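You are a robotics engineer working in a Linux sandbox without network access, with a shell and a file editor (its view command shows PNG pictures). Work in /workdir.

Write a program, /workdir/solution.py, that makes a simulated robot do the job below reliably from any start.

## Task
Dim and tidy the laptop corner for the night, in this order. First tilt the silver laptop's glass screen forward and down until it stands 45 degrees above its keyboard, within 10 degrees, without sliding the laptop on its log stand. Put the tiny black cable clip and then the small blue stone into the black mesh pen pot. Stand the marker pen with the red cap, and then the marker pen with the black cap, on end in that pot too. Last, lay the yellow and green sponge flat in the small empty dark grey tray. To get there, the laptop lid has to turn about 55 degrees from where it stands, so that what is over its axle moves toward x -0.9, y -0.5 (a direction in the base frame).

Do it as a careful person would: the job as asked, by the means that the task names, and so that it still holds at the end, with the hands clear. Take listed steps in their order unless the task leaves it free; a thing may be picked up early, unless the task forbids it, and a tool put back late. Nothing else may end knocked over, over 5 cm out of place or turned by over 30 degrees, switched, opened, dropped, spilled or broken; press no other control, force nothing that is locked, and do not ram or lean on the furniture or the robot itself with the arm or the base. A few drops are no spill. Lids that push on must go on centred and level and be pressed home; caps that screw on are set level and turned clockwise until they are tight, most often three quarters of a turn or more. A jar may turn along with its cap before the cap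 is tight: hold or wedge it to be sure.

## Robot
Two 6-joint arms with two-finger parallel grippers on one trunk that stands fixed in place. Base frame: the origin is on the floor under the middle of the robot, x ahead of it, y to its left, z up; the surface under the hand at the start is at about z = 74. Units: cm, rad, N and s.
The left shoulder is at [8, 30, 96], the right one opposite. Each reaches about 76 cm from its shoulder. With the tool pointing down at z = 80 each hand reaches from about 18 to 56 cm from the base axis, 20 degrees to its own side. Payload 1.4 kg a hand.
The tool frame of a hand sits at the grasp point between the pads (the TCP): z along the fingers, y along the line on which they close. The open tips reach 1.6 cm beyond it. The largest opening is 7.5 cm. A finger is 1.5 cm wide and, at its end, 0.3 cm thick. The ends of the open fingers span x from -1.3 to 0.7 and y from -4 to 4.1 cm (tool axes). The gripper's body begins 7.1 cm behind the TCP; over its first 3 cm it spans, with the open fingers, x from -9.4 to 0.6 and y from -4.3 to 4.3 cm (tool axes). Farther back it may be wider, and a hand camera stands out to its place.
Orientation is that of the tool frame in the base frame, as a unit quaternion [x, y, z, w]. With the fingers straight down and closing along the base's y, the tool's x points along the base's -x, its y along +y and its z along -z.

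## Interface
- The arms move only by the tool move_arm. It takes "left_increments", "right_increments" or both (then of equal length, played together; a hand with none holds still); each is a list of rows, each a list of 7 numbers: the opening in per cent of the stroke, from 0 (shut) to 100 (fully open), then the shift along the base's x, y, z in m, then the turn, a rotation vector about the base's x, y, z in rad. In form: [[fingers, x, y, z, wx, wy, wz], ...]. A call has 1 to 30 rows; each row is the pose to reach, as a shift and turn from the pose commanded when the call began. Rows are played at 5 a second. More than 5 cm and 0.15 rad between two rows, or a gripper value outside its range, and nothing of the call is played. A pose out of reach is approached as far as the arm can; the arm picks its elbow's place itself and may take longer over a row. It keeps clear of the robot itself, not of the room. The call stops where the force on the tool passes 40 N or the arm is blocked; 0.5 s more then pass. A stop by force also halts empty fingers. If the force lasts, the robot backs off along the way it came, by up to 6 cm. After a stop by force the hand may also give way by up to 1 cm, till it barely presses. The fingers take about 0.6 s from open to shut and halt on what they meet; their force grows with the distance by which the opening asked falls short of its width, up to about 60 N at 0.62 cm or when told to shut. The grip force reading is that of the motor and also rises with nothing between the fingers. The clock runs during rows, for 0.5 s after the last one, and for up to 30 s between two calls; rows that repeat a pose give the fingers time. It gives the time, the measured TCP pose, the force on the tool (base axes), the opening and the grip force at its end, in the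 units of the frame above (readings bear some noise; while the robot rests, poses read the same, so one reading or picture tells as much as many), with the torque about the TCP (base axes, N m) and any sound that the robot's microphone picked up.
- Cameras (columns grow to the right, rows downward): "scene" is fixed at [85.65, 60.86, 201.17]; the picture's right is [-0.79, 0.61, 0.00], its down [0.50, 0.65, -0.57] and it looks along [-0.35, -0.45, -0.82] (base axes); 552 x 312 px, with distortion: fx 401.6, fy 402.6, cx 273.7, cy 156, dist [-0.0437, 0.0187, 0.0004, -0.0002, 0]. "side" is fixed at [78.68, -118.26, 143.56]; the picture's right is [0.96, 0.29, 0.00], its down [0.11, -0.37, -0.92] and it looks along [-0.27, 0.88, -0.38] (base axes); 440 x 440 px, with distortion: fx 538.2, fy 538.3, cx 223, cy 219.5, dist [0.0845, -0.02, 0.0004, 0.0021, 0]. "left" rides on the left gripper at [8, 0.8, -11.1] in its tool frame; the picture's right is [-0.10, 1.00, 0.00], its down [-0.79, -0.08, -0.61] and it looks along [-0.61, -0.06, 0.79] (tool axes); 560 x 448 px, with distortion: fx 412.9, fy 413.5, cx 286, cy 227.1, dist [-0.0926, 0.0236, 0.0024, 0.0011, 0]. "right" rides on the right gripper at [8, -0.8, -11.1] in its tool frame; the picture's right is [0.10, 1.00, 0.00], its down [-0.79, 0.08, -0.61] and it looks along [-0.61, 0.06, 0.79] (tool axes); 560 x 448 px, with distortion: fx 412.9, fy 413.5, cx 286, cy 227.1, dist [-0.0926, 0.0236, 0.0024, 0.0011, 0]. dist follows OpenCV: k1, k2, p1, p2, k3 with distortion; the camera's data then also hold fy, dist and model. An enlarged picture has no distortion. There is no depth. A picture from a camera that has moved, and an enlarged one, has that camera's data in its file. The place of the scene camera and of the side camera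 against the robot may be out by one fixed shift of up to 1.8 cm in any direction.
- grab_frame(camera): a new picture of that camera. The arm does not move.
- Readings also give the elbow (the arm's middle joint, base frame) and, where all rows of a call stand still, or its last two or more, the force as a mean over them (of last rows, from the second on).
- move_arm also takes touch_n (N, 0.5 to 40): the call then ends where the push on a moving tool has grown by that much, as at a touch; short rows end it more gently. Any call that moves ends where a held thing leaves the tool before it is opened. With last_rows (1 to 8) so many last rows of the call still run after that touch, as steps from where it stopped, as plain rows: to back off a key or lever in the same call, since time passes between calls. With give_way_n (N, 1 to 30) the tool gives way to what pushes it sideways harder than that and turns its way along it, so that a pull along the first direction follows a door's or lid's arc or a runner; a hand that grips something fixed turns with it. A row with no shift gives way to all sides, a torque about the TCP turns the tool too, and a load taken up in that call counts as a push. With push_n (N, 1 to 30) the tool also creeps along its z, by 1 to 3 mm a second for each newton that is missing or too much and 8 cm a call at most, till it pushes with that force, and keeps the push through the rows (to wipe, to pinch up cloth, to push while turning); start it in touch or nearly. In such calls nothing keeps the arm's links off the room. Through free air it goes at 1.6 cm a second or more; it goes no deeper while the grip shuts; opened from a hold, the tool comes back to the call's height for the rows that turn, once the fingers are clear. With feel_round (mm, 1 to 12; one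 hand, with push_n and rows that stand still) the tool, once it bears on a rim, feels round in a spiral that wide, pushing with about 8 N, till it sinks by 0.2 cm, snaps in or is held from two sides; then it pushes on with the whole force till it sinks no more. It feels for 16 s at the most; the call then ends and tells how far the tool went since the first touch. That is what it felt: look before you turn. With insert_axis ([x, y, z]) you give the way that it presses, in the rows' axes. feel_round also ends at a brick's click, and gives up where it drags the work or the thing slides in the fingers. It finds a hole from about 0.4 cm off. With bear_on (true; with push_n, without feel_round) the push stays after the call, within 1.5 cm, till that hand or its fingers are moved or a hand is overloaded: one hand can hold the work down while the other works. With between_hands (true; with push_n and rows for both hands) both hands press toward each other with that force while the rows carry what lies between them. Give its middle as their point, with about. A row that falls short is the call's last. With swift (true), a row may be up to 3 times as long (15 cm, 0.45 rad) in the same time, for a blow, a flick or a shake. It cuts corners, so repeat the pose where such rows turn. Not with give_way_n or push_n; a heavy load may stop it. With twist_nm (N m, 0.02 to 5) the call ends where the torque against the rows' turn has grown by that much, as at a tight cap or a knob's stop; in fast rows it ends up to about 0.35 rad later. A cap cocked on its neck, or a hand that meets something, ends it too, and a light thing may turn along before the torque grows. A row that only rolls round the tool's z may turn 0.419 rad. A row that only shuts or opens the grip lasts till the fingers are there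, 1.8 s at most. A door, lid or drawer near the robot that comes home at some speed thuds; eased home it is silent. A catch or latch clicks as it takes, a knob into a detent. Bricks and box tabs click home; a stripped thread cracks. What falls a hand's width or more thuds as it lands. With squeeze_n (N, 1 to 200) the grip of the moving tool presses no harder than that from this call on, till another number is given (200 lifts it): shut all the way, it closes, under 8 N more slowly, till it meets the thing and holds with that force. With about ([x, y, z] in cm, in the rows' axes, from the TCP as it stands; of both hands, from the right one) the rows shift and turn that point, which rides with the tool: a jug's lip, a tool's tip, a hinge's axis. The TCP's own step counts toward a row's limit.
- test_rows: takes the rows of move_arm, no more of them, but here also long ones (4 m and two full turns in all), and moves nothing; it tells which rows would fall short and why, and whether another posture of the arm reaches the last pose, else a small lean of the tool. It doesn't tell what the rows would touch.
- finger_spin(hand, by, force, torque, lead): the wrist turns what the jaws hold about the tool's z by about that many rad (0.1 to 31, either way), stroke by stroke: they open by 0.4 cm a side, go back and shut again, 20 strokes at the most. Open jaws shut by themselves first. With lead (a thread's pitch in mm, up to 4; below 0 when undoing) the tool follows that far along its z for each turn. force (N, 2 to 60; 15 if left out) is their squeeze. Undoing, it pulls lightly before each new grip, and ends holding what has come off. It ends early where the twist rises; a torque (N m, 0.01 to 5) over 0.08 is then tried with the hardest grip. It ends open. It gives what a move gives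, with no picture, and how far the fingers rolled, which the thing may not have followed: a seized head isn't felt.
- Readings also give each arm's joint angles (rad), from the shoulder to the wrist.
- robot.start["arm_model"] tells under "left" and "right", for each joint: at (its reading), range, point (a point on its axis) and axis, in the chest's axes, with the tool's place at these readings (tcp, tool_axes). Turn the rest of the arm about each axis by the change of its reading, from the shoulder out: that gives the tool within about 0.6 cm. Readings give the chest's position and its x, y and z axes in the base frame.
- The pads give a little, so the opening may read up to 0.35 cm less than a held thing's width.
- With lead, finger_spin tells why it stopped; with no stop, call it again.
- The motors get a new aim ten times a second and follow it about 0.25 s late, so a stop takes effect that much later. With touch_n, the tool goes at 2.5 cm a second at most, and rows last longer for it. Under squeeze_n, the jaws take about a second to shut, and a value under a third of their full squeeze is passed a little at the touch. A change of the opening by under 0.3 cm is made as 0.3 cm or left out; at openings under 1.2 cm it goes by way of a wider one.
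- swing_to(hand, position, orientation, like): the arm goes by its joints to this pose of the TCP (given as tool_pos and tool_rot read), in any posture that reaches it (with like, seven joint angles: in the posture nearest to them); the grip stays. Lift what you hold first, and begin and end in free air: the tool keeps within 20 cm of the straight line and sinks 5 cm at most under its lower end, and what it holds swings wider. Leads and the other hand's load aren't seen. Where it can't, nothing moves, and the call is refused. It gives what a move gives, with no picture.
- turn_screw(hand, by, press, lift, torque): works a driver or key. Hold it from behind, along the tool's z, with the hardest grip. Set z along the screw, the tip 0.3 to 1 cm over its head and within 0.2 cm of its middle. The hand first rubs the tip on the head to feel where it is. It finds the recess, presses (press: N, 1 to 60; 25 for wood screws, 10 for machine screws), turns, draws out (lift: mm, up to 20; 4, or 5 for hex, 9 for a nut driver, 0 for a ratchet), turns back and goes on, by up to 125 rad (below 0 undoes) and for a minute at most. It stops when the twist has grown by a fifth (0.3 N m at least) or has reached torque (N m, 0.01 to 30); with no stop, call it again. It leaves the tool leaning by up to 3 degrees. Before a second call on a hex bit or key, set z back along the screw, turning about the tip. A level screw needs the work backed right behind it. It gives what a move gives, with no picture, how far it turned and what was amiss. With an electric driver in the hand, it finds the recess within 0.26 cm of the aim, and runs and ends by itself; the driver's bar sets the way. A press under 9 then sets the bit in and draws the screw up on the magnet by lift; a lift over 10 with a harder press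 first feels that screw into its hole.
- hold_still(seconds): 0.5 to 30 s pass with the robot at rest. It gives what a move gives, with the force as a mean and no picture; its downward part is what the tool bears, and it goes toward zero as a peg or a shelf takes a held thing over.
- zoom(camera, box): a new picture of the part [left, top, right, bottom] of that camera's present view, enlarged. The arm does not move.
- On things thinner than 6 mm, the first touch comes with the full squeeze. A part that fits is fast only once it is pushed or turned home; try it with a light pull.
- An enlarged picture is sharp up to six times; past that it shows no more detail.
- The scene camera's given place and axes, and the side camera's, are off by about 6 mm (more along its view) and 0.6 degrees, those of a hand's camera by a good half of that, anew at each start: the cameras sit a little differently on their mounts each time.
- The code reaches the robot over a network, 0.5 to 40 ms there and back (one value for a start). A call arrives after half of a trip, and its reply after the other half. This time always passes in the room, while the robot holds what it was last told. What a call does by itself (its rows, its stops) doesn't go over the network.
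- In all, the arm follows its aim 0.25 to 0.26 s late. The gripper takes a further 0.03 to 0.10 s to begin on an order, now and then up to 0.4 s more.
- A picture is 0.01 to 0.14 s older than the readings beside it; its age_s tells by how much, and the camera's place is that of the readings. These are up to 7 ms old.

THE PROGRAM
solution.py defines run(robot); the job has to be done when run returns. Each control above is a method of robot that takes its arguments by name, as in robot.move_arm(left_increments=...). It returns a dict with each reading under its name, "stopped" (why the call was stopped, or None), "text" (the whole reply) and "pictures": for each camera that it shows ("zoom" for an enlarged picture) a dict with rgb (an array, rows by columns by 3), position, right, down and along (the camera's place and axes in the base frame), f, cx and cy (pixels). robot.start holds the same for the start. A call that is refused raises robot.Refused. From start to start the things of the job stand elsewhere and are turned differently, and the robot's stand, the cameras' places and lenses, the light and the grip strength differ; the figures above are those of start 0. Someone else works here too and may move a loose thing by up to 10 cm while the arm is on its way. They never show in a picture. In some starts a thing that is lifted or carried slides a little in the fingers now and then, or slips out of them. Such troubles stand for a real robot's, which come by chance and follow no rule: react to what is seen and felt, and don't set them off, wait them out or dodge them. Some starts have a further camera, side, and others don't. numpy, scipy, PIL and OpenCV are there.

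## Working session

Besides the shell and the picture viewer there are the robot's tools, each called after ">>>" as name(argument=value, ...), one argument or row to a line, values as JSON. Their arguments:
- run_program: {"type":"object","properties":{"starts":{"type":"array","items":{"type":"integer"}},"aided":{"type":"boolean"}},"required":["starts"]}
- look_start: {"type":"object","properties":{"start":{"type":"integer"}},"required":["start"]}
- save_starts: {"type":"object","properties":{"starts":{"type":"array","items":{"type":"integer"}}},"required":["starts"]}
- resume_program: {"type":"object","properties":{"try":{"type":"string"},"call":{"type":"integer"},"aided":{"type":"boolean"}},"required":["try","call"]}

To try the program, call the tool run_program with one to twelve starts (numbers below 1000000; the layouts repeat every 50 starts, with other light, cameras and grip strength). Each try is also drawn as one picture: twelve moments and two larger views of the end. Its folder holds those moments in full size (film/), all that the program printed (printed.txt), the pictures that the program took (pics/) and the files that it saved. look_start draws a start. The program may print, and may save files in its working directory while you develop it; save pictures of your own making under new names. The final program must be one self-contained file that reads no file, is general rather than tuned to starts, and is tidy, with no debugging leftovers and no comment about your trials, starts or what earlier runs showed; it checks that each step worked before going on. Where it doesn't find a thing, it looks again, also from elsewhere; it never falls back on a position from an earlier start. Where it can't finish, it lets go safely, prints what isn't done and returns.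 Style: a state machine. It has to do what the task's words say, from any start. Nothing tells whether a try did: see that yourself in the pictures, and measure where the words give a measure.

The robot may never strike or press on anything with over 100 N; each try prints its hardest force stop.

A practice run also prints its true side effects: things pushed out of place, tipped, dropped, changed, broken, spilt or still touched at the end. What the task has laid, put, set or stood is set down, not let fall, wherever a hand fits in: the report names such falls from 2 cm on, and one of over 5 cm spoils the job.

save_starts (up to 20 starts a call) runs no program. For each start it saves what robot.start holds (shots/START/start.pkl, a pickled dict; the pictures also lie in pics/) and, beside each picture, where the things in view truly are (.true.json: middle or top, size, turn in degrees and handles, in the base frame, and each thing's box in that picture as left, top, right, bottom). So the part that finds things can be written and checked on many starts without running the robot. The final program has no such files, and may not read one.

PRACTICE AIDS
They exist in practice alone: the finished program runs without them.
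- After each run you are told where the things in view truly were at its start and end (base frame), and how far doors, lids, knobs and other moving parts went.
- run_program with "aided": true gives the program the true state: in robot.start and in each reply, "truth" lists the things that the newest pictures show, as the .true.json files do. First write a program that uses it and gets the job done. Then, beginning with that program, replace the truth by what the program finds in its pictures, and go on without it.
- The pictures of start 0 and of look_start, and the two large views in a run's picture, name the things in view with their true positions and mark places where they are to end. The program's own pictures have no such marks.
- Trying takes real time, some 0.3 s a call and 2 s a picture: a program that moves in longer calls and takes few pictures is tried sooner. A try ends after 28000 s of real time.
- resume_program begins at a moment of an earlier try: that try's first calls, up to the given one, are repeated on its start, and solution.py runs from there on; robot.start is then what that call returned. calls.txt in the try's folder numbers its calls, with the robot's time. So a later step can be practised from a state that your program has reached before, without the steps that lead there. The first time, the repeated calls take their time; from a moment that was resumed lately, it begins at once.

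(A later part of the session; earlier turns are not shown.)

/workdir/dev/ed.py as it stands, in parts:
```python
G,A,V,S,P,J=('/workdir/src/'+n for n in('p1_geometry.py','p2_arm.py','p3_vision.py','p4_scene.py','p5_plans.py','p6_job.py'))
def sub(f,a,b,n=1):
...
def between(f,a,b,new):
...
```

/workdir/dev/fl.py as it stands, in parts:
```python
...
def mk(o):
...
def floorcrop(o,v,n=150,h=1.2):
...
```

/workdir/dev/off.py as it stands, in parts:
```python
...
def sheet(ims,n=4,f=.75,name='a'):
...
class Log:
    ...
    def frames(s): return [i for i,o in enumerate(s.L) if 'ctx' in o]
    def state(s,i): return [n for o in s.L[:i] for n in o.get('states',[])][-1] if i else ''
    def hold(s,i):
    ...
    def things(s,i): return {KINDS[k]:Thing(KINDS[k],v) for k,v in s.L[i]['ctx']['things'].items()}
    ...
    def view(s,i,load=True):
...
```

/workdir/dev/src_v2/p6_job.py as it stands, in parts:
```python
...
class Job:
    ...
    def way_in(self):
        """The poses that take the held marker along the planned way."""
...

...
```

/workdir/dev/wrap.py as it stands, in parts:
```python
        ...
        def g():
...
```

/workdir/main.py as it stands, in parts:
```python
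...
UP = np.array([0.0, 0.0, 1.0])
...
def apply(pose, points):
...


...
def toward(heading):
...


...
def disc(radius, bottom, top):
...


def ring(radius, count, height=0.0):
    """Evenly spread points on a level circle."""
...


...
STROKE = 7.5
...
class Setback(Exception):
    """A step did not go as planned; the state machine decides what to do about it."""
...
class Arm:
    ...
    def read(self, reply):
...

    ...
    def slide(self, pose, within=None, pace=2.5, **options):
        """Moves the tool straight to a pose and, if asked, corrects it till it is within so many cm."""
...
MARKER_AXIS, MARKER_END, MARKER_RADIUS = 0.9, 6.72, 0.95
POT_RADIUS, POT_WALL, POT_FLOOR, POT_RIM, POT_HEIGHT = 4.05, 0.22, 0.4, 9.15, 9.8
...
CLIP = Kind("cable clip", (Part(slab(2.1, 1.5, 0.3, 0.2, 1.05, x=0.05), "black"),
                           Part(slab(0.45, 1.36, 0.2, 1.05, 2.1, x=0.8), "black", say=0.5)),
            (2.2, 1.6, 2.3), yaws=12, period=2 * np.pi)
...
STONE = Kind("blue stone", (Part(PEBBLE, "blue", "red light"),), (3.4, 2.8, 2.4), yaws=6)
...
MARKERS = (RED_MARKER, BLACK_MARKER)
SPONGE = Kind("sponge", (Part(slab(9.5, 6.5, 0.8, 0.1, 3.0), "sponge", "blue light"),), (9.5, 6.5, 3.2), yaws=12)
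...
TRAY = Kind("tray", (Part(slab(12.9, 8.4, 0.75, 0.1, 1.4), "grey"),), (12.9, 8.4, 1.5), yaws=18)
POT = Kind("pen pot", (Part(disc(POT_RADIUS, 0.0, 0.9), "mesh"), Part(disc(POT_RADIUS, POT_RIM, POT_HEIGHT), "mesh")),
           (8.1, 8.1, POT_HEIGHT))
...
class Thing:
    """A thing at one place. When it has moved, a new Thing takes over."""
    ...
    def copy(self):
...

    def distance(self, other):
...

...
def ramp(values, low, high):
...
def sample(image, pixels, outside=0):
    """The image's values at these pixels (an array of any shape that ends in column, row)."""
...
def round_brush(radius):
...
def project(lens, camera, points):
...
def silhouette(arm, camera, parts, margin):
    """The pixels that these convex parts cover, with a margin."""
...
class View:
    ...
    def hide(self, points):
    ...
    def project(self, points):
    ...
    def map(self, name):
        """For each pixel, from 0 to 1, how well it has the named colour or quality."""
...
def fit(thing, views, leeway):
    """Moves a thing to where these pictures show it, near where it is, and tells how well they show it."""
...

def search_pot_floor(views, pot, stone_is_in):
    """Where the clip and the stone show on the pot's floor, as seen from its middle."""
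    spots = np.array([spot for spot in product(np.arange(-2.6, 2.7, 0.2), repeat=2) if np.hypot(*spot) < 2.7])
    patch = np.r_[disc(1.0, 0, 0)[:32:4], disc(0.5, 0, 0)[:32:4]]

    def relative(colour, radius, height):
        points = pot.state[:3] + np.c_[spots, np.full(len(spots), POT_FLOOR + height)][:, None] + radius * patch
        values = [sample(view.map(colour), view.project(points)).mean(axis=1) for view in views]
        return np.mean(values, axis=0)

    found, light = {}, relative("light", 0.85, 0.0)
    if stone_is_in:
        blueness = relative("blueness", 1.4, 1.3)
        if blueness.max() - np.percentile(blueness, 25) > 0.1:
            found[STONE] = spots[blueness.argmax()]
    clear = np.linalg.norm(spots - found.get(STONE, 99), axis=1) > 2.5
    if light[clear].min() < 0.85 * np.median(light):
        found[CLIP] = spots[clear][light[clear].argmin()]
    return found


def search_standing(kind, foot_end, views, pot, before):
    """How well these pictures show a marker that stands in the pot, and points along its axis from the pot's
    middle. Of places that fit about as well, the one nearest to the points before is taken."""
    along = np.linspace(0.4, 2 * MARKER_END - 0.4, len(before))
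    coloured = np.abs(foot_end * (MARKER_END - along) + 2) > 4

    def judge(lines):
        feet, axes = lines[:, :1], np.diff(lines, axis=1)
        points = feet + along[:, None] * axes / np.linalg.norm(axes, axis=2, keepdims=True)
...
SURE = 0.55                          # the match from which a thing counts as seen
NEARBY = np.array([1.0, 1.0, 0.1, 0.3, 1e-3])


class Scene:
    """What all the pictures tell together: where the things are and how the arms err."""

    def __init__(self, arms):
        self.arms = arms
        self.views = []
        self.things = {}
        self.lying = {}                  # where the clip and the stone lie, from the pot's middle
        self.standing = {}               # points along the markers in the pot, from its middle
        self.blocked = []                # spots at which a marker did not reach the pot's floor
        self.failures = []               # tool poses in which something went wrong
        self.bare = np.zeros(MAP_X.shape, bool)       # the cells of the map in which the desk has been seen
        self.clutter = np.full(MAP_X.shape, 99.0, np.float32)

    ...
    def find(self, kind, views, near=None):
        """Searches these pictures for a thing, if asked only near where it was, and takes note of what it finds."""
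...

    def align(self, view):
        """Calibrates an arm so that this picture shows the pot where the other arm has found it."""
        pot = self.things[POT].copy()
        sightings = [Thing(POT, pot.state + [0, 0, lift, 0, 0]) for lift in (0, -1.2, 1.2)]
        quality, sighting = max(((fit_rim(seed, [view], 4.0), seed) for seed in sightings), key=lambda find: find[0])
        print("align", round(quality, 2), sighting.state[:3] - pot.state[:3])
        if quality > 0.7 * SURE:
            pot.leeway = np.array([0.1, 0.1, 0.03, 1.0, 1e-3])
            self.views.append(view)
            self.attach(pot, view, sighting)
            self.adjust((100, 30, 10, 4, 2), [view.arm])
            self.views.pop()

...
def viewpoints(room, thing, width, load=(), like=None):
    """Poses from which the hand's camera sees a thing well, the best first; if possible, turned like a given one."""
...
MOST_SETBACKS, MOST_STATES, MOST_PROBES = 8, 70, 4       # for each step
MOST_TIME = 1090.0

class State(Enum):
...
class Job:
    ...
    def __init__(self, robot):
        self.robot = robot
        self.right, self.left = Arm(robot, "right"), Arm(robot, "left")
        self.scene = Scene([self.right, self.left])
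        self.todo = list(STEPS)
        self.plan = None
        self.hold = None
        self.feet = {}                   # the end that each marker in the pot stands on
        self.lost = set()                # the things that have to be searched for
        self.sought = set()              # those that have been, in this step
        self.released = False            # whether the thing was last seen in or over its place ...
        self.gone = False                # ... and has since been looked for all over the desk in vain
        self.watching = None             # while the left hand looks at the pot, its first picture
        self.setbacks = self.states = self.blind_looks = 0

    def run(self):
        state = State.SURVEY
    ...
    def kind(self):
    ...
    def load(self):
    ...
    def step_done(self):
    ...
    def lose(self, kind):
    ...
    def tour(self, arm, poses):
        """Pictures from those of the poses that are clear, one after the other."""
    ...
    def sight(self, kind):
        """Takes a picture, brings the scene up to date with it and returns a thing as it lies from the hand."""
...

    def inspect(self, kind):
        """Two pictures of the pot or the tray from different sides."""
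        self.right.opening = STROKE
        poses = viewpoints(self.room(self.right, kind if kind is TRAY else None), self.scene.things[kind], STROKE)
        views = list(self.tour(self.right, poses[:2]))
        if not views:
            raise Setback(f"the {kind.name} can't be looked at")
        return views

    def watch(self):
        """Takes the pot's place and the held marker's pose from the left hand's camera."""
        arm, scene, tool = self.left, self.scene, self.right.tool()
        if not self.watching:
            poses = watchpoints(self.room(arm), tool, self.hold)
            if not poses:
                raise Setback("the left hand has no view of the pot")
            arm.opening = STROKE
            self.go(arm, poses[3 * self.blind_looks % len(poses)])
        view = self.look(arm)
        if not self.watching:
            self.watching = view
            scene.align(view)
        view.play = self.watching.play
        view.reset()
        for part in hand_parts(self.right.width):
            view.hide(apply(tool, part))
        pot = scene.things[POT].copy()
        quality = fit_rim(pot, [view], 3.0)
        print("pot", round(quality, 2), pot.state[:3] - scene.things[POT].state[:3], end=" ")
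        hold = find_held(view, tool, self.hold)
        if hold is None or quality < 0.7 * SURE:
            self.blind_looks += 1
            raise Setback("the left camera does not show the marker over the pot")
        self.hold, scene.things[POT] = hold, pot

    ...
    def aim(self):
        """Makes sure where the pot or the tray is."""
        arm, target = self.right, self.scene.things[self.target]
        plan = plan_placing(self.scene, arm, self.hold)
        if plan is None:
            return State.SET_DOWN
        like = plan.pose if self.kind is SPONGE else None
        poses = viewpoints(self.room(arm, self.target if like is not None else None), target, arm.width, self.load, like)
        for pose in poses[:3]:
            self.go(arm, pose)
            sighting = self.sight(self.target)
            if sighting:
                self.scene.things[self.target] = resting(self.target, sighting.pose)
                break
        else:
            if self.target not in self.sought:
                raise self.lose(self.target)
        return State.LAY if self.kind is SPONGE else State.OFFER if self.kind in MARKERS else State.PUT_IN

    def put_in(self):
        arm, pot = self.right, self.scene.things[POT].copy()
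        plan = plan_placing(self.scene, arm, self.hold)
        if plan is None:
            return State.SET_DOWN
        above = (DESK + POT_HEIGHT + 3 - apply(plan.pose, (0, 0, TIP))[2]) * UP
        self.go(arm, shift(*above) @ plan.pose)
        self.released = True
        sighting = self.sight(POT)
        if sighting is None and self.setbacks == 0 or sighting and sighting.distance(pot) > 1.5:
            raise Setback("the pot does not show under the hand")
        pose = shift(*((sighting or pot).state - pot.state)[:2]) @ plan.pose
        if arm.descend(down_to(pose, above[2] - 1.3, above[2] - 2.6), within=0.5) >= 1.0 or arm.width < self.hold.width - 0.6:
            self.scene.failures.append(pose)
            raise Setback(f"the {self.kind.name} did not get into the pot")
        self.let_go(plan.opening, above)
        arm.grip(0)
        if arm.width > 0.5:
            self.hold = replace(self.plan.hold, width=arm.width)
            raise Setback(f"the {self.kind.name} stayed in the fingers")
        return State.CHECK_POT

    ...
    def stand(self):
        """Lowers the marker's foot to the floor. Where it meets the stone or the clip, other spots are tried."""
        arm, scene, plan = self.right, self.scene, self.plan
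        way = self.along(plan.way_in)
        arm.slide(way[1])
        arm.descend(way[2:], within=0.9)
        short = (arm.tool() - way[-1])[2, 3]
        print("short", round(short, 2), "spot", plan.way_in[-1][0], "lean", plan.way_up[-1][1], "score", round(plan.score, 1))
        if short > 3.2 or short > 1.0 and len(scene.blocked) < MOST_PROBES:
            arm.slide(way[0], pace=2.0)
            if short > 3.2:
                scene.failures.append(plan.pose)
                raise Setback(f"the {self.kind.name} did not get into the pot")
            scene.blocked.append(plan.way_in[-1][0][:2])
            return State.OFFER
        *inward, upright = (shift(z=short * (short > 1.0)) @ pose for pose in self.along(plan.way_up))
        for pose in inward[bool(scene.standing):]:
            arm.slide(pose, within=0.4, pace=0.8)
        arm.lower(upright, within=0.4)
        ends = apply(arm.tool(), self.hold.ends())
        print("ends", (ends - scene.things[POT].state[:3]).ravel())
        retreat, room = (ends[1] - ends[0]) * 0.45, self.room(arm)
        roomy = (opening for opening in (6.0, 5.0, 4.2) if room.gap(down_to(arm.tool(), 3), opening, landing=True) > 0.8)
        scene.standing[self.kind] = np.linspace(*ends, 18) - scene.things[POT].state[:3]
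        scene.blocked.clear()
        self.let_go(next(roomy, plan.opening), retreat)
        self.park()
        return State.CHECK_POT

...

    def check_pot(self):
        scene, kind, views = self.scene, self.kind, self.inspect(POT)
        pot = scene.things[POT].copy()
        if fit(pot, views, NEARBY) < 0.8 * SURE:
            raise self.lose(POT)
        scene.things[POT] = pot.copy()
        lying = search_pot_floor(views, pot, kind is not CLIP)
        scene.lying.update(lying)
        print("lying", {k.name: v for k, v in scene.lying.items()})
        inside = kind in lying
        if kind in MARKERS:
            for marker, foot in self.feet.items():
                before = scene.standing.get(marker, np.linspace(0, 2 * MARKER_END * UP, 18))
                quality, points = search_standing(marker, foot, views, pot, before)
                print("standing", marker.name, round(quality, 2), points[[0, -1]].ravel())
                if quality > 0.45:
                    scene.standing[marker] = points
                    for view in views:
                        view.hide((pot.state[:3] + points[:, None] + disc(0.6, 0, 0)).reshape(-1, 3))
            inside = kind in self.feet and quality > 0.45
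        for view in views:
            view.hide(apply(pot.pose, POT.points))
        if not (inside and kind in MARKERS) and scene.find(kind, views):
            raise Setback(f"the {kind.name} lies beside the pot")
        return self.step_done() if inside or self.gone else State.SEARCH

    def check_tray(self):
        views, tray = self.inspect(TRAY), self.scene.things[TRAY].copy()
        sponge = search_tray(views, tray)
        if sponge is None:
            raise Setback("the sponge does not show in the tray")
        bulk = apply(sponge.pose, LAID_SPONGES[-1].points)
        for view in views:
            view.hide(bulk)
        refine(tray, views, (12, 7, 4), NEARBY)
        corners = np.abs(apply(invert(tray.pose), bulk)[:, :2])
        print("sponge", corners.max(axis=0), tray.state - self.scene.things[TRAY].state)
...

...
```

View /workdir/view/a.png

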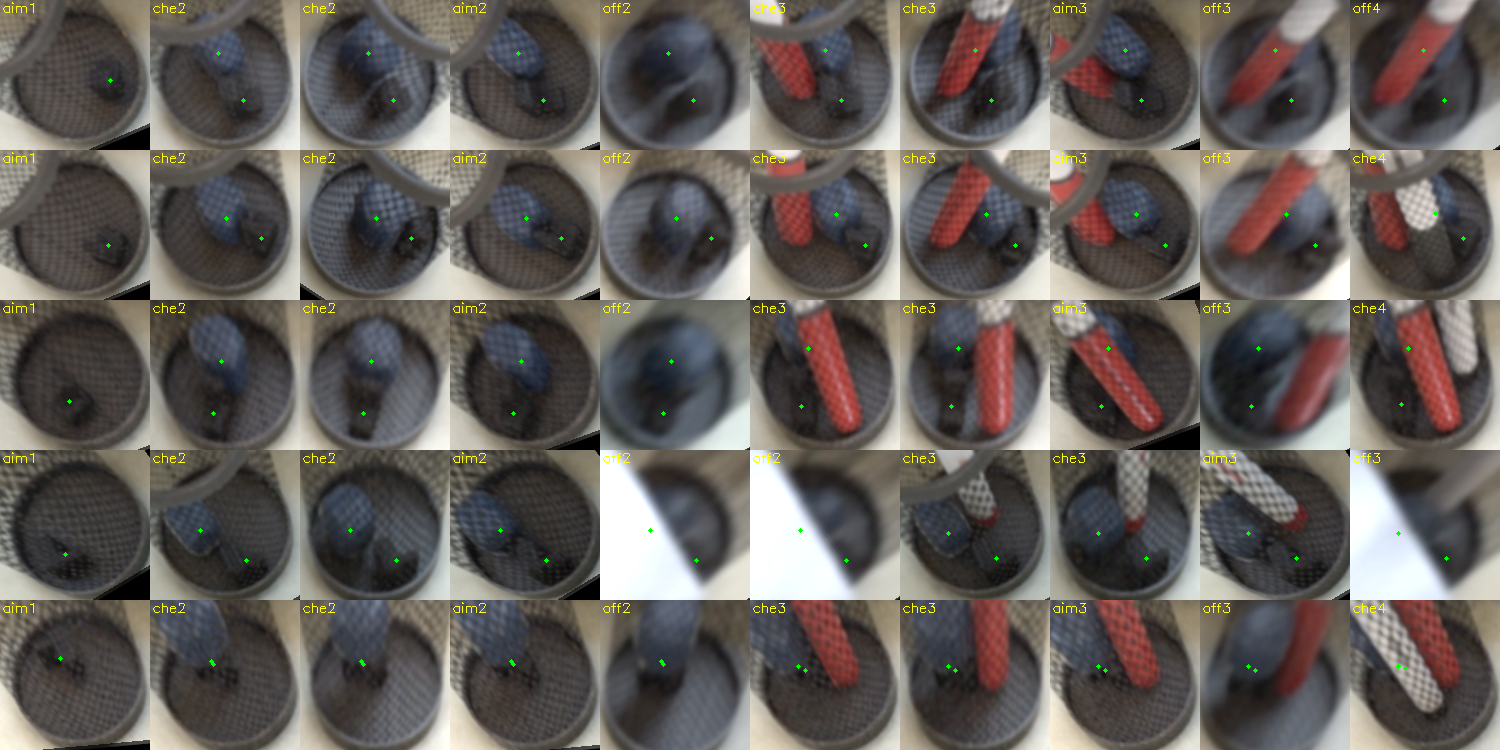

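```bash
cd /workdir/dev; cat > t66.py <<'E'
from fl import *
from scipy.optimize import minimize
from scipy.special import logsumexp
D=[o for o in pickle.load(open('/tmp/floor.pkl','rb')) if o['side']=='right' and 'blue stone' in o['true'] and 'cable clip' in o['true'] and len(o['markers'])<2 and o['held'] not in('blue stone','cable clip')]
spots=np.array([s for s in product(np.arange(-3,3.1,.25),repeat=2) if np.hypot(*s)<3.0]); S3=np.c_[spots,np.zeros(len(spots))]
def feats(o,rim=True,col=True):
    v=mk(o); pot=o['pot'][:3]; 
    light=np.log(cv2.blur(v.map('light'),(5,5))); blue=v.map('blueness')
    fl=v.project(pot+S3+POT_FLOOR*UP+[0,0,.5])
    hid=v.hidden.copy()
    if rim: cv2.polylines(hid,[v.project(pot+ring(POT_RADIUS,40,9.5)).astype(np.int32)],True,1,int(.9*o['lens'][0,0]/np.linalg.norm(pot+9*UP-v.camera[:3,3])))
    l0,b0=np.median(sample(light,fl)),np.median(sample(blue,fl))
    if col: hid=np.maximum(hid,cv2.dilate(((light>l0+.6)|(blue<b0-.25)).astype(np.float32),round_brush(3)))
    ok=sample(hid,fl,1)==0
    if ok.sum()<30: return None
    l0,b0=np.median(sample(light,fl)[ok]),np.percentile(sample(blue,fl)[ok],35)
    F={}
    for name,h,radii in(('blue stone',1.3,((0.3,0.8),(1.2,),(2.0,))),('cable clip',.7,((0.2,0.5),(.9,),(1.6,)))):
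        f=[]
        for rr in radii:
            px=v.project(pot+(S3+(POT_FLOOR+h)*UP)[:,None]+np.vstack([ring(r,10) for r in rr])); w=sample(hid,px,1)==0
            f+=[(w*np.tanh((sample(blue,px)-b0)/.2)).mean(1),(w*np.tanh((sample(light,px)-l0)/.3)).mean(1),w.mean(1)]
        F[name]=np.array(f).T
    return F
def groups(**k):
    Gs={}
    for o in D:
        F=feats(o,**k)
        if F: Gs.setdefault((o['run'],o['epoch']),[]).append((o,F))
    return list(Gs.values())
r=np.linalg.norm(spots,axis=1)
def design(Gs,name,cols): return np.array([np.c_[np.mean([F[name][:,cols] for o,F in g],axis=0),r,r**2] for g in Gs]),np.array([g[0][0]['true'][name][:2] for g in Gs])
def train(X,T):
    tgt=-(np.linalg.norm(spots-T[:,None],axis=2)/.3)**2/2; tgt=np.exp(tgt-logsumexp(tgt,axis=1,keepdims=True))
    def f(w):
        s=X@w; lp=s-logsumexp(s,axis=1,keepdims=True); return -(tgt*lp).sum()/len(X)+1e-4*w@w,((np.exp(lp)-tgt)[...,None]*X).sum((0,1))/len(X)+2e-4*w
    o=minimize(f,np.zeros(X.shape[2]),jac=True); s=X@o.x; e=np.linalg.norm(spots[s.argmax(1)]-T,axis=1)
    return o.x,o.fun,e
if __name__=='__main__':
  for k in(dict(),dict(rim=False),dict(col=False)):
    Gs=groups(**k); m=np.array([len(g[0][0]['markers']) for g in Gs]); print(k,len(Gs),m.sum())
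    for name in('blue stone','cable clip'):
        for cols in([*range(9)],[0,2,3,5,6] if name=='blue stone' else [1,2,4,7,0]):
            w,nll,e=train(*design(Gs,name,cols)); print(' ',name,w.round(1),'nll %.2f'%nll,'err',[(e[m==j].mean().round(2).item(),np.sort(e[m==j])[-3:].round(1).tolist()) for j in(0,1)])
E
time python3 t66.py
```

```text
{} 87 47
  blue stone [ 4.4  0.7 -3.1 12.1 -1.9 -4.   3.4 -1.8 -0.3  2.2 -0.8] nll 3.86 err [(0.33, [0.7, 0.7, 0.7]), (0.33, [0.7, 0.8, 0.8])]
  blue stone [ 5.4 -3.5 12.3 -4.5  2.8  2.4 -0.9] nll 3.88 err [(0.36, [0.6, 0.7, 0.7]), (0.34, [0.7, 0.7, 0.8])]
  cable clip [ 0.4 -1.   1.2  0.3 -7.8  0.6 -6.3 -0.5  0.2  7.2 -1.8] nll 4.20 err [(0.38, [0.7, 0.8, 1.4]), (0.81, [4.2, 4.5, 4.5])]
  cable clip [-0.9  1.2 -7.8 -1.4 -0.   8.1 -1.9] nll 4.30 err [(0.54, [2.2, 2.4, 2.7]), (0.89, [4.0, 4.1, 4.7])]
{'rim': False} 87 47
  blue stone [ 3.4  1.1 -2.2 11.7 -1.5 -3.8  3.5 -1.3 -0.1  2.3 -0.8] nll 3.86 err [(0.34, [0.7, 0.7, 0.7]), (0.34, [0.8, 0.8, 0.8])]
  blue stone [ 4.4 -2.6 12.3 -4.4  3.1  2.5 -0.9] nll 3.88 err [(0.35, [0.7, 0.7, 1.1]), (0.36, [0.7, 0.8, 0.8])]
  cable clip [ 0.4 -1.   1.2  0.3 -7.9  0.4 -6.2 -0.6  0.   7.3 -1.8] nll 4.20 err [(0.37, [0.7, 0.8, 1.4]), (0.81, [4.2, 4.5, 4.5])]
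  cable clip [-1.   1.1 -7.8 -1.6  0.   8.1 -1.9] nll 4.30 err [(0.55, [2.2, 2.4, 2.7]), (0.97, [4.1, 4.7, 5.0])]
{'col': False} 87 47
  blue stone [-0.3  2.8 -1.5  7.2 -0.7 -2.7 -1.2 -0.2  0.4  1.7 -1.1] nll 4.08 err [(0.34, [0.7, 0.7, 0.7]), (0.55, [1.4, 2.1, 3.5])]
  blue stone [-1.6  0.6  9.2 -7.4 -1.9  2.2 -1.2] nll 4.28 err [(0.34, [0.6, 0.7, 0.7]), (0.74, [2.7, 3.0, 3.7])]
  cable clip [ 0.5 -0.6  2.1  1.2 -6.3  2.9 -2.   0.3  4.5  7.8 -1.8] nll 4.42 err [(0.56, [1.2, 2.5, 3.6]), (0.97, [4.2, 4.3, 4.5])]
  cable clip [-0.7  4.2 -6.2  0.   0.8  7.5 -1.7] nll 4.46 err [(0.69, [2.6, 3.6, 4.2]), (1.0, [4.2, 4.3, 4.7])]
real	0m13.581s
user	0m13.371s
sys	0m0.376s
```

```bash
cd /workdir/dev; cat > t67.py <<'E'
from fl import *
D=[o for o in pickle.load(open('/tmp/floor.pkl','rb')) if o['side']=='right' and 'cable clip' in o['true'] and len(o['markers'])<2 and o['held']!='cable clip']
SPOTS=np.array([(*s,0) for s in product(np.arange(-3,3.1,.25),repeat=2) if np.hypot(*s)<3.0]); r=np.linalg.norm(SPOTS,axis=1); APART=np.linalg.norm(SPOTS[:,None]-SPOTS,axis=2)
def evid(view,pot):
    light,blue=np.log(cv2.blur(view.map("light"),(5,5))),view.map("blueness")
    floor=view.project(pot+SPOTS+UP)
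    light,blue=(image-np.median(sample(image,floor)) for image in (light,blue))
    covered=np.maximum(view.hidden,cv2.dilate(np.float32((light>.6)|(blue<-.25)),round_brush(3)))
    bare=floor[sample(covered,floor,1)==0]
    if len(bare)<30: return np.zeros((2,len(SPOTS)))
    stony=(1-covered)*(np.tanh((blue-np.percentile(sample(blue,bare),35))/.2)-.35)
    dark=(1-covered)*np.tanh((np.median(sample(light,bare))-light)/.3)
    def mean(image,h,*radii): return sample(image,view.project(pot+SPOTS[:,None]+np.vstack([ring(x,10,h) for x in radii]))).mean(axis=1)
    return np.array([6*mean(stony,1.7,.6,1.1,1.3),3*mean(dark,1.1,.4,.9,1.0)-2*mean(stony,1.1,1.6)])
for o in D: o['e']=evid(mk(o),o['pot'][:3])
def run(wide,sn,sw,excl,foot,show=False):
    K=(1-wide)*np.exp(-APART**2/2/sn**2)/sn**2+wide*np.exp(-APART**2/2/sw**2)/sw**2; K/=K.sum(0)
    E={}; last=None
    for i,o in enumerate(D):
        if not last or last['run']!=o['run']: B=np.zeros((2,len(SPOTS)))
        elif last['epoch']!=o['epoch']: B=np.log(np.exp(B-B.max(1,keepdims=True))@K.T+1e-3)
        st='blue stone' in o['true']; B=B+o['e']*[[st],[1]]; last=o
        if i+1<len(D) and (D[i+1]['run'],D[i+1]['epoch'])==(o['run'],o['epoch']) or not st: continue
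        C=B-[.8*(r-1.4)**2,1.8*(r-2.0)**2]
        for m in o['markers']:
            lean=np.radians(abs(m['tilt']-90)); f=min([m['rel'][:2]+e*6.7*np.sin(lean)*toward(np.radians(m['yaw']))[:2] for e in(1,-1)],key=np.linalg.norm)
            d=np.linalg.norm(SPOTS[:,:2]-f,axis=1); C=C-foot*np.array([ramp(d,2.2,1.2),ramp(d,1.8,.8)])
        J=C[0][:,None]+C[1]-excl*ramp(APART,2.6,1.6); a,b=np.unravel_index(J.argmax(),J.shape)
        e=[np.linalg.norm(SPOTS[k,:2]-o['true'][n][:2]) for k,n in((a,'blue stone'),(b,'cable clip'))]
        E.setdefault(len(o['markers']),[]).append(e)
        if show and max(e)>1: print(o['run'],o['epoch'],len(o['markers']),np.round(e,1),o['true'])
    print(wide,sn,sw,excl,foot,[(m,np.mean(e,0).round(2).tolist(),np.sort(e,0)[-3:].T.round(1).tolist()) for m,e in E.items()])
run(.3,.5,1.5,3,3,True); run(.3,.5,1.5,3,0); run(.3,.5,1.5,0,0); run(1,.5,1.0,3,0); run(1,.5,.7,3,0); run(1,.5,1.3,3,0); run(1,.5,9,3,0); run(1,.5,1.0,6,0)
for st in(0,1):
    x=np.array([o['e'].max(1) for o in D if ('blue stone' in o['true'])==st and not o['markers']]); print(st,np.percentile(x,[0,3,50,97,100],axis=0).T)
E
time python3 t67.py
```

```text
027_start22 2 0 [0.5 1.2] {'cable clip': array([-0.7,  0.3,  1.5, 86. ]), 'blue stone': array([  1.3,  -1.3,   1.6, -88. ])}
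032_start17 2 0 [1.  1.4] {'cable clip': array([ 0.6,  0.7,  1.2, 32. ]), 'blue stone': array([  0.8,   0.8,   3.2, -78. ])}
032_start17 3 1 [1.3 1.1] {'cable clip': array([ 0.3,  1.2,  1.2, 30. ]), 'blue stone': array([  0.5,   1.6,   3.2, -77. ])}
034_start29 2 0 [0.5 4. ] {'cable clip': array([-2. , -0.7,  1.2, 24. ]), 'blue stone': array([   1.2,   -0.8,    1.6, -157. ])}
035_start36 8 1 [0.3 1.3] {'cable clip': array([ -1.1,  -2.2,   1.5, 108. ]), 'blue stone': array([   1.3,    0. ,    1.8, -114. ])}
035_start36 9 1 [0.6 1.7] {'cable clip': array([ -0.5,  -2.4,   1.5, 104. ]), 'blue stone': array([   1.6,    0.1,    1.8, -102. ])}
0.3 0.5 1.5 3 3 [(0, [0.41, 0.56], [[0.8, 0.8, 1.0], [1.2, 1.4, 4.0]]), (1, [0.38, 0.52], [[0.8, 1.0, 1.3], [1.1, 1.3, 1.7]])]
0.3 0.5 1.5 3 0 [(0, [0.41, 0.56], [[0.8, 0.8, 1.0], [1.2, 1.4, 4.0]]), (1, [0.38, 0.49], [[0.9, 1.0, 1.3], [1.1, 1.3, 1.4]])]
0.3 0.5 1.5 0 0 [(0, [0.39, 0.59], [[0.7, 0.8, 1.0], [1.1, 1.2, 4.0]]), (1, [0.36, 0.52], [[0.9, 1.0, 1.0], [1.3, 1.4, 1.4]])]
1 0.5 1.0 3 0 [(0, [0.39, 0.44], [[0.7, 0.8, 1.0], [0.9, 1.2, 1.4]]), (1, [0.39, 0.52], [[0.9, 1.0, 1.1], [1.2, 1.2, 1.4]])]
1 0.5 0.7 3 0 [(0, [0.42, 0.62], [[0.8, 0.8, 1.0], [1.4, 2.6, 4.0]]), (1, [0.38, 0.5], [[0.9, 1.0, 1.3], [1.1, 1.3, 1.4]])]
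1 0.5 1.3 3 0 [(0, [0.39, 0.41], [[0.7, 0.8, 1.0], [0.9, 0.9, 1.4]]), (1, [0.39, 0.52], [[0.8, 0.9, 1.1], [1.2, 1.3, 1.4]])]
1 0.5 9 3 0 [(0, [0.38, 0.4], [[0.7, 0.8, 1.0], [0.9, 0.9, 1.4]]), (1, [0.39, 0.54], [[0.8, 0.9, 1.1], [1.1, 1.2, 1.3]])]
1 0.5 1.0 6 0 [(0, [0.39, 0.44], [[0.7, 0.8, 1.0], [0.9, 1.2, 1.4]]), (1, [0.39, 0.53], [[0.9, 1.0, 1.1], [1.2, 1.3, 1.4]])]
0 [[-1.26 -1.04  0.2   1.54  1.68]
 [ 2.28  2.42  3.21  4.05  4.28]]
1 [[-0.64  1.14  3.07  3.76  3.86]
 [ 1.75  1.86  2.88  3.65  3.93]]
real	0m8.436s
user	0m7.853s
sys	0m0.756s
```

```bash
cd /workdir/dev; cat > t68.py <<'E'
from fl import *
import glob,os
exec(open('t67.py').read().split('for o in D: o')[0])
x=[]
for d in sorted(glob.glob('../runs/02[467]*')+glob.glob('../runs/03[245]*')):
    if not os.path.exists(d+'/log.pkl'): continue
    G=Log(d[8:]); F=[i for i in G.frames() if G.state(i)=='aim' and G.hold(i) and G.hold(i).kind is CLIP]
    if not F: continue
    v=G.view(F[0]); pot=G.things(F[0])[POT]
    if fit(pot,[v],NEARBY)>.45: x.append((evid(v,pot.state[:3])-[.8*(r-1.4)**2/3,1.8*(r-2.0)**2/3]).max(1))
print('empty',np.percentile(x,[0,10,50,90,100],axis=0).T)
Gs={}
for o in D:
    if o['state']=='check_pot' and not o['markers']: Gs.setdefault((o['run'],o['epoch'],'blue stone' in o['true']),[]).append(evid(mk(o),o['pot'][:3]))
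for st in(0,1): print(st,np.percentile([(np.mean(e,0)-[.8*(r-1.4)**2/3,1.8*(r-2.0)**2/3]).max(1) for k,e in Gs.items() if k[2]==st],[0,10,50,90,100],axis=0).T)
E
python3 t68.py
```

```text
empty [[-1.2  -1.03 -0.32  0.49  1.03]
 [ 1.54  2.06  2.83  3.12  3.38]]
0 [[-1.41 -1.25 -0.73  0.47  0.51]
 [ 1.76  2.01  2.64  3.25  3.53]]
1 [[1.36 1.89 2.43 3.15 3.42]
 [1.42 1.75 2.16 2.78 3.04]]
```

```bash
cd /workdir/dev; cat > t68.py <<'E'
from fl import *
import glob,os
exec(open('t67.py').read().split('for o in D: o')[0])
ims=[];X=[]
for d in sorted(glob.glob('../runs/02[467]*')+glob.glob('../runs/03[245]*')):
    if not os.path.exists(d+'/log.pkl'): continue
    G=Log(d[8:]); F=[i for i in G.frames() if G.state(i)=='aim' and G.hold(i) and G.hold(i).kind is CLIP]
    if not F: continue
    v=G.view(F[0]); pot=G.things(F[0])[POT]
    if fit(pot,[v],NEARBY)>.45: X.append(dict(run=d[8:],pot=pot.state,true={},rgb=v.rgb,hidden=v.hidden.astype(np.uint8),camera=v.camera,lens=v.arm.lens,desk=v.desk_colour))
pickle.dump(X,open('/tmp/empty.pkl','wb'))
for L in(X[:10],[[o for o in D if o['run']==x['run']][0] for x in X[:10]],X[-10:],[[o for o in D if o['run']==x['run']][0] for x in X[-10:]]):
    for o in L:
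        v=mk(o); e=evid(v,o['pot'][:3])[1]-.6*(r-2)**2; im=floorcrop(o,v); cv2.circle(im,tuple((75-150/9*SPOTS[e.argmax(),1::-1]).astype(int).tolist()),2,(0,0,255),-1); cv2.putText(im,'%.1f'%e.max(),(2,12),0,.45,(0,255,255)); ims.append(im)
sheet(ims,10,1)
E
python3 t68.py
```

```text
(no output)
```

View /workdir/view/a.png

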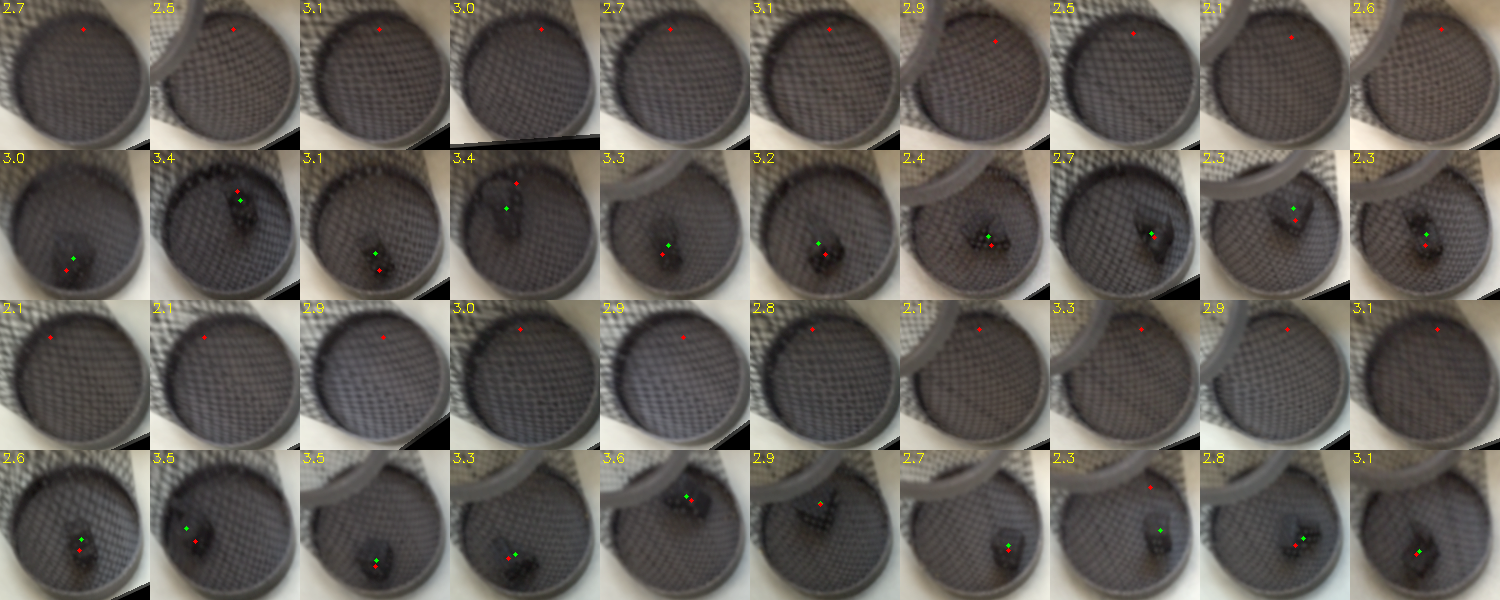

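```bash
cd /workdir/dev; cat > t69.py <<'E'
from fl import *
exec(open('t67.py').read().split('def evid')[0]); X=pickle.load(open('/tmp/empty.pkl','rb'))
def evid(view,pot,R,h,wb):
    light,blue=np.log(cv2.blur(view.map("light"),(5,5))),view.map("blueness")
    floor=view.project(pot+SPOTS+UP)
    light,blue=(image-np.median(sample(image,floor)) for image in (light,blue))
    covered=np.maximum(view.hidden,cv2.dilate(np.float32((light>.6)|(blue<-.25)),round_brush(3)))
    bare=floor[sample(covered,floor,1)==0]
    if len(bare)<30: return np.zeros((2,len(SPOTS)))
    stony=(1-covered)*(np.tanh((blue-np.percentile(sample(blue,bare),35))/.2)-.35)
    dark=(1-covered)*np.tanh((np.median(sample(light,bare))-light)/.3)*silhouette(view.arm,view.camera,[pot+ring(R,24,POT_FLOOR)],0)
    def mean(image,h,*radii): return sample(image,view.project(pot+SPOTS[:,None]+np.vstack([ring(x,10,h) for x in radii]))).mean(axis=1)
    return np.array([6*mean(stony,1.7,.6,1.1,1.3),3*mean(dark,h,.4,.9,1.0)-wb*mean(stony,1.1,1.6)])
exec('def run('+open('t67.py').read().split('def run(')[1].split('run(.3')[0])
pr=np.array([.8*(r-1.4)**2,1.8*(r-2.0)**2])/3
for a in((3.5,1.1,2),(3.2,1.1,2),(3.5,.8,2),(3.2,.8,2),(3.4,.8,1),(3.4,.8,0)):
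    for o in D+X: o['e']=evid(mk(o),o['pot'][:3],*a)
    print(a); run(1,.5,9,3,0); run(1,.5,1.3,3,0)
    Gs={}
    for o in D:
        if o['state']=='check_pot' and 'blue stone' not in o['true']: Gs.setdefault(o['run'],[]).append(o['e'])
    print('  empty',np.percentile([(o['e']-pr)[1].max() for o in X],[0,50,90,100]),'clip',np.percentile([(np.mean(e,0)-pr)[1].max() for e in Gs.values()],[0,10,50,100]))
E
python3 t69.py
```

```text
(3.5, 1.1, 2)
1 0.5 9 3 0 [(0, [0.38, 0.39], [[0.7, 0.8, 1.0], [0.9, 0.9, 1.4]]), (1, [0.39, 0.63], [[0.8, 0.9, 1.1], [1.2, 1.3, 4.6]])]
1 0.5 1.3 3 0 [(0, [0.39, 0.42], [[0.7, 0.8, 1.0], [0.9, 0.9, 1.4]]), (1, [0.39, 0.53], [[0.8, 0.9, 1.1], [1.2, 1.3, 1.4]])]
  empty [1.27 2.25 2.77 2.93] clip [1.73 2.01 2.6  3.39]
(3.2, 1.1, 2)
1 0.5 9 3 0 [(0, [0.38, 0.39], [[0.7, 0.8, 1.0], [0.9, 0.9, 1.4]]), (1, [0.39, 0.64], [[0.8, 0.9, 1.1], [1.1, 1.3, 4.6]])]
1 0.5 1.3 3 0 [(0, [0.39, 0.42], [[0.7, 0.8, 1.0], [0.9, 0.9, 1.4]]), (1, [0.39, 0.52], [[0.8, 0.9, 1.1], [1.1, 1.3, 1.4]])]
  empty [1.13 2.01 2.54 2.65] clip [1.71 1.97 2.55 3.21]
(3.5, 0.8, 2)
1 0.5 9 3 0 [(0, [0.39, 0.42], [[0.7, 0.8, 1.0], [0.8, 1.2, 1.9]]), (1, [0.4, 0.6], [[0.8, 0.9, 1.4], [1.2, 1.2, 4.5]])]
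1 0.5 1.3 3 0 [(0, [0.4, 0.41], [[0.7, 0.8, 1.0], [0.8, 1.2, 1.5]]), (1, [0.38, 0.48], [[0.8, 0.9, 1.1], [1.2, 1.2, 1.3]])]
  empty [1.27 2.25 2.73 2.9 ] clip [1.8  1.96 2.54 3.6 ]
(3.2, 0.8, 2)
1 0.5 9 3 0 [(0, [0.39, 0.43], [[0.7, 0.8, 1.0], [0.8, 1.2, 2.1]]), (1, [0.4, 0.59], [[0.8, 0.9, 1.4], [1.2, 1.2, 4.5]])]
1 0.5 1.3 3 0 [(0, [0.4, 0.42], [[0.7, 0.8, 1.0], [0.8, 1.2, 1.5]]), (1, [0.38, 0.5], [[0.8, 0.9, 1.1], [1.2, 1.2, 1.3]])]
  empty [1.12 2.05 2.54 2.67] clip [1.8  1.96 2.54 3.55]
(3.4, 0.8, 1)
1 0.5 9 3 0 [(0, [0.39, 0.4], [[0.8, 0.8, 1.0], [0.8, 0.8, 1.5]]), (1, [0.4, 0.53], [[0.8, 0.8, 1.4], [1.1, 1.3, 4.5]])]
1 0.5 1.3 3 0 [(0, [0.39, 0.41], [[0.7, 0.8, 1.0], [0.8, 1.3, 1.5]]), (1, [0.39, 0.47], [[0.8, 0.9, 1.3], [1.1, 1.2, 1.3]])]
  empty [0.93 1.62 2.07 2.23] clip [1.54 1.72 2.33 3.06]
(3.4, 0.8, 0)
1 0.5 9 3 0 [(0, [0.39, 0.4], [[0.8, 0.8, 1.0], [0.8, 1.0, 1.5]]), (1, [0.4, 0.51], [[0.8, 0.8, 1.4], [1.0, 1.1, 4.3]])]
1 0.5 1.3 3 0 [(0, [0.38, 0.41], [[0.7, 0.8, 1.0], [0.8, 0.8, 1.5]]), (1, [0.39, 0.44], [[0.8, 0.9, 1.4], [1.0, 1.1, 1.3]])]
  empty [0.58 1.07 1.5  1.71] clip [1.28 1.6  2.17 2.74]
```

```bash
cd /workdir; cat > /tmp/e.py <<'E'
from ed import *
between(V,'def search_pot_floor(','def search_standing(','''FLOOR_SPOTS = np.array([(*spot, 0) for spot in product(np.arange(-3, 3.1, 0.25), repeat=2) if np.hypot(*spot) < 3])


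def floor_odds(view, pot):
    """For the stone and for the clip, the log odds by this picture that it lies at each spot of the pot's floor.
    The stone is bluer than the floor and the clip darker; what is much lighter or redder stands before them."""
    def around(image, height, radii):
        patch = np.vstack([ring(radius, 10, height) for radius in radii])
        return sample(image, view.project(pot.state[:3] + FLOOR_SPOTS[:, None] + patch)).mean(axis=1)

    floor = view.project(pot.state[:3] + FLOOR_SPOTS + UP)
    light, blue = (image - np.median(sample(image, floor))
                   for image in (np.log(cv2.blur(view.map("light"), (5, 5))), view.map("blueness")))
    clear = 1 - np.maximum(view.hidden, cv2.dilate(np.float32((light > 0.6) | (blue < -0.25)), round_brush(3)))
    floor = floor[sample(clear, floor) > 0.99]
    if len(floor) < 30:
        return np.zeros((2, len(FLOOR_SPOTS)))
    bluer = np.tanh((blue - np.percentile(sample(blue, floor), 35)) / 0.2) - 0.35
    darker = np.tanh((np.median(sample(light, floor)) - light) / 0.3)
    darker *= silhouette(view.arm, view.camera, [pot.state[:3] + ring(3.4, 24, POT_FLOOR)], 0)
    return np.array([6 * around(clear * bluer, 1.7, (0.6, 1.1, 1.3)), 3 * around(clear * darker, 0.8, (0.4, 0.9, 1.0))])


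''')
sub(S,'''NEARBY = np.array([1.0, 1.0, 0.1, 0.3, 1e-3])
''','''NEARBY = np.array([1.0, 1.0, 0.1, 0.3, 1e-3])
FLOOR_STEPS = np.linalg.norm(FLOOR_SPOTS[:, None] - FLOOR_SPOTS, axis=2)
# Dropped into the pot, the stone and the clip mostly come to rest some way from its middle.
FLOOR_HABITS = -np.array([[0.8], [1.8]]) * (np.linalg.norm(FLOOR_SPOTS, axis=1) - [[1.4], [2.0]]) ** 2
''')
sub(S,'''        self.lying = {}                  # where the clip and the stone lie, from the pot's middle
        self.standing = {}               # points along the markers in the pot, from its middle
''','''        self.odds = 0 * FLOOR_HABITS     # what the pictures tell of where the stone and the clip lie in the pot ...
        self.lying = {}                  # ... and their likeliest places, from its middle
        self.standing = {}               # points along the markers in the pot, from its middle
''')
sub(S,'''    def align(self, view):''','''    def look_into(self, pot, views, feet):
        """Takes from these pictures where the pot is, how the markers with these feet stand in it and where the
        stone and the clip lie. Returns which of them show in it."""
        self.things[POT] = pot
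        odds = np.array([floor_odds(view, pot) for view in views])
        self.odds += odds.sum(axis=0)
        stone, clip = self.odds + FLOOR_HABITS
        pairs = stone[:, None] + clip - 3 * ramp(FLOOR_STEPS, 2.6, 1.6)
        self.lying = dict(zip((STONE, CLIP), FLOOR_SPOTS[list(np.unravel_index(pairs.argmax(), pairs.shape)), :2]))
        plainest = (odds.mean(axis=0) + FLOOR_HABITS / 3).max(axis=1)
        print("lying", *self.lying.values(), plainest, end=" ")
        shown = {kind for kind, odds in zip((STONE, CLIP), plainest) if odds > 1.2}
        for marker, foot in feet.items():
            before = self.standing.get(marker, np.linspace(0, 2 * MARKER_END * UP, 18))
            quality, points = search_standing(marker, foot, views, pot, before)
            print("standing", marker.name[16:19], round(quality, 2), points[[0, -1]].ravel())
            if quality > 0.45:
                self.standing[marker] = points
                shown.add(marker)
                for view in views:
                    view.hide((pot.state[:3] + points[:, None] + disc(0.6, 0, 0)).reshape(-1, 3))
        return shown

    def stir(self):
        """Allows for the things on the pot's floor having been pushed about."""
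        odds = self.odds - self.odds.max(axis=1, keepdims=True)
        self.odds = (odds[:, None] - 0.3 * FLOOR_STEPS ** 2).max(axis=2)

    def align(self, view):''')
between(J,'    def inspect(self, kind):','    def watch(self):','''    def inspect(self, kind):
        """Two pictures of the pot or the tray from different sides."""
        arm = self.right
        if not self.hold:
            arm.opening = STROKE
        room = self.room(arm, kind if kind is TRAY else None)
        poses = viewpoints(room, self.scene.things[kind], max(arm.width, arm.opening), self.load)
        views = list(islice(self.tour(arm, poses), 2))
        if not views:
            raise Setback(f"the {kind.name} can't be looked at")
        return views

    def inspect_pot(self):
        """Two pictures of the pot, and what they show in it."""
        views, pot = self.inspect(POT), self.scene.things[POT].copy()
        if fit(pot, views, NEARBY) < 0.8 * SURE:
            raise self.lose(POT)
        feet = {marker: foot for marker, foot in self.feet.items() if not self.hold or marker is not self.kind}
        return views, self.scene.look_into(pot, views, feet)

''')
between(J,'    def check_pot(self):','    def check_tray(self):','''    def check_pot(self):
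        kind, (views, shown) = self.kind, self.inspect_pot()
        for view in views:
            view.hide(apply(self.scene.things[POT].pose, POT.points))
        if not (kind in shown and kind in MARKERS) and self.scene.find(kind, views):
            raise Setback(f"the {kind.name} lies beside the pot")
        return self.step_done() if kind in shown or self.gone else State.SEARCH

''')
sub(J,'''            return State.SET_DOWN
        like = plan.pose''','''            return State.SET_DOWN
        if self.kind in MARKERS:
            self.inspect_pot()
            return State.OFFER
        like = plan.pose''')
sub(J,'''        return State.LAY if self.kind is SPONGE else State.OFFER if self.kind in MARKERS else State.PUT_IN''','''        return State.LAY if self.kind is SPONGE else State.PUT_IN''')
sub(J,'''        """Makes sure where the pot or the tray is."""''','''        """Makes sure where the pot or the tray is and, for a marker, where there is room."""''')
sub(J,'''        self.released = True
        sighting = self.sight(POT)''','''        self.released, self.scene.odds[:] = True, 0
        sighting = self.sight(POT)''')
between(J,'''        if short > 3.2 or short > 1.0''','''        *inward, upright =''','''        scene.stir()
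        self.unpushed = self.unpushed or scene.things[POT].copy()
        may_probe = len(scene.blocked) < MOST_PROBES and scene.things[POT].distance(self.unpushed) < MOST_PUSH
        if short > 3.2 or short > 1.0 and may_probe:
            arm.slide(way[0], pace=2.0)
            if short > 3.2:
                scene.failures.append(plan.pose)
                raise Setback(f"the {self.kind.name} did not get into the pot")
            scene.blocked.append(plan.way_in[-1][0][:2])
            return State.AIM
''')
sub(J,'''MOST_TIME = 1090.0''','''MOST_PUSH = 2.5                      # once the markers have pushed the pot so far, no more spots are tried
MOST_TIME = 1090.0''')
sub(J,'''        self.setbacks = self.states = self.blind_looks = 0

    def run''','''        self.unpushed = None             # the pot as it stood before the first marker
        self.setbacks = self.states = self.blind_looks = 0

    def run''')
E
PYTHONPATH=dev python3 /tmp/e.py; ./build.sh; cd dev; cat > t70.py <<'E'
from fl import *
import main,io,contextlib
D=[o for o in pickle.load(open('/tmp/floor.pkl','rb')) if o['side']=='right' and 'blue stone' in o['true'] and len(o['markers'])<2]
E={}; last=None
for i,o in enumerate(D):
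    if not last or last['run']!=o['run']: S=Scene([])
    elif last['epoch']!=o['epoch']: S.stir()
    last=o
    with contextlib.redirect_stdout(io.StringIO()): S.look_into(Thing(POT,o['pot']),[mk(o)],{})
    if i+1<len(D) and (D[i+1]['run'],D[i+1]['epoch'])==(o['run'],o['epoch']): continue
    E.setdefault(len(o['markers']),[]).append([np.linalg.norm(S.lying[K]-o['true'][K.name][:2]) for K in(STONE,CLIP)])
print([(m,np.mean(e,0).round(2).tolist(),np.sort(e,0)[-3:].T.round(1).tolist()) for m,e in E.items()])
E
python3 t70.py; sed -n '/def stand/,/def lay/p' ../src/p6_job.py
```

```text
[(0, [0.39, 0.4], [[0.8, 0.8, 1.0], [0.8, 1.0, 1.5]]), (1, [0.39, 0.52], [[0.8, 0.9, 1.4], [1.1, 1.3, 4.3]])]
    def stand(self):
        """Lowers the marker's foot to the floor. Where it meets the stone or the clip, other spots are tried."""
        arm, scene, plan = self.right, self.scene, self.plan
        way = self.along(plan.way_in)
        arm.slide(way[1])
        arm.descend(way[2:], within=0.9)
        short = (arm.tool() - way[-1])[2, 3]
        print("short", round(short, 2), "spot", plan.way_in[-1][0], "lean", plan.way_up[-1][1], "score", round(plan.score, 1))
        scene.stir()
        self.unpushed = self.unpushed or scene.things[POT].copy()
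        may_probe = len(scene.blocked) < MOST_PROBES and scene.things[POT].distance(self.unpushed) < MOST_PUSH
        if short > 3.2 or short > 1.0 and may_probe:
            arm.slide(way[0], pace=2.0)
            if short > 3.2:
                scene.failures.append(plan.pose)
                raise Setback(f"the {self.kind.name} did not get into the pot")
            scene.blocked.append(plan.way_in[-1][0][:2])
            return State.AIM
        *inward, upright = (shift(z=short * (short > 1.0)) @ pose for pose in self.along(plan.way_up))
        for pose in inward[bool(scene.standing):]:
            arm.slide(pose, within=0.4, pace=0.8)
        arm.lower(upright, within=0.4)
        ends = apply(arm.tool(), self.hold.ends())
        print("ends", (ends - scene.things[POT].state[:3]).ravel())
        retreat, room = (ends[1] - ends[0]) * 0.45, self.room(arm)
        roomy = (opening for opening in (6.0, 5.0, 4.2) if room.gap(down_to(arm.tool(), 3), opening, landing=True) > 0.8)
        scene.standing[self.kind] = np.linspace(*ends, 18) - scene.things[POT].state[:3]
        scene.blocked.clear()
        self.let_go(next(roomy, plan.opening), retreat)
        self.park()
        return State.CHECK_POT

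    def lay(self):
```

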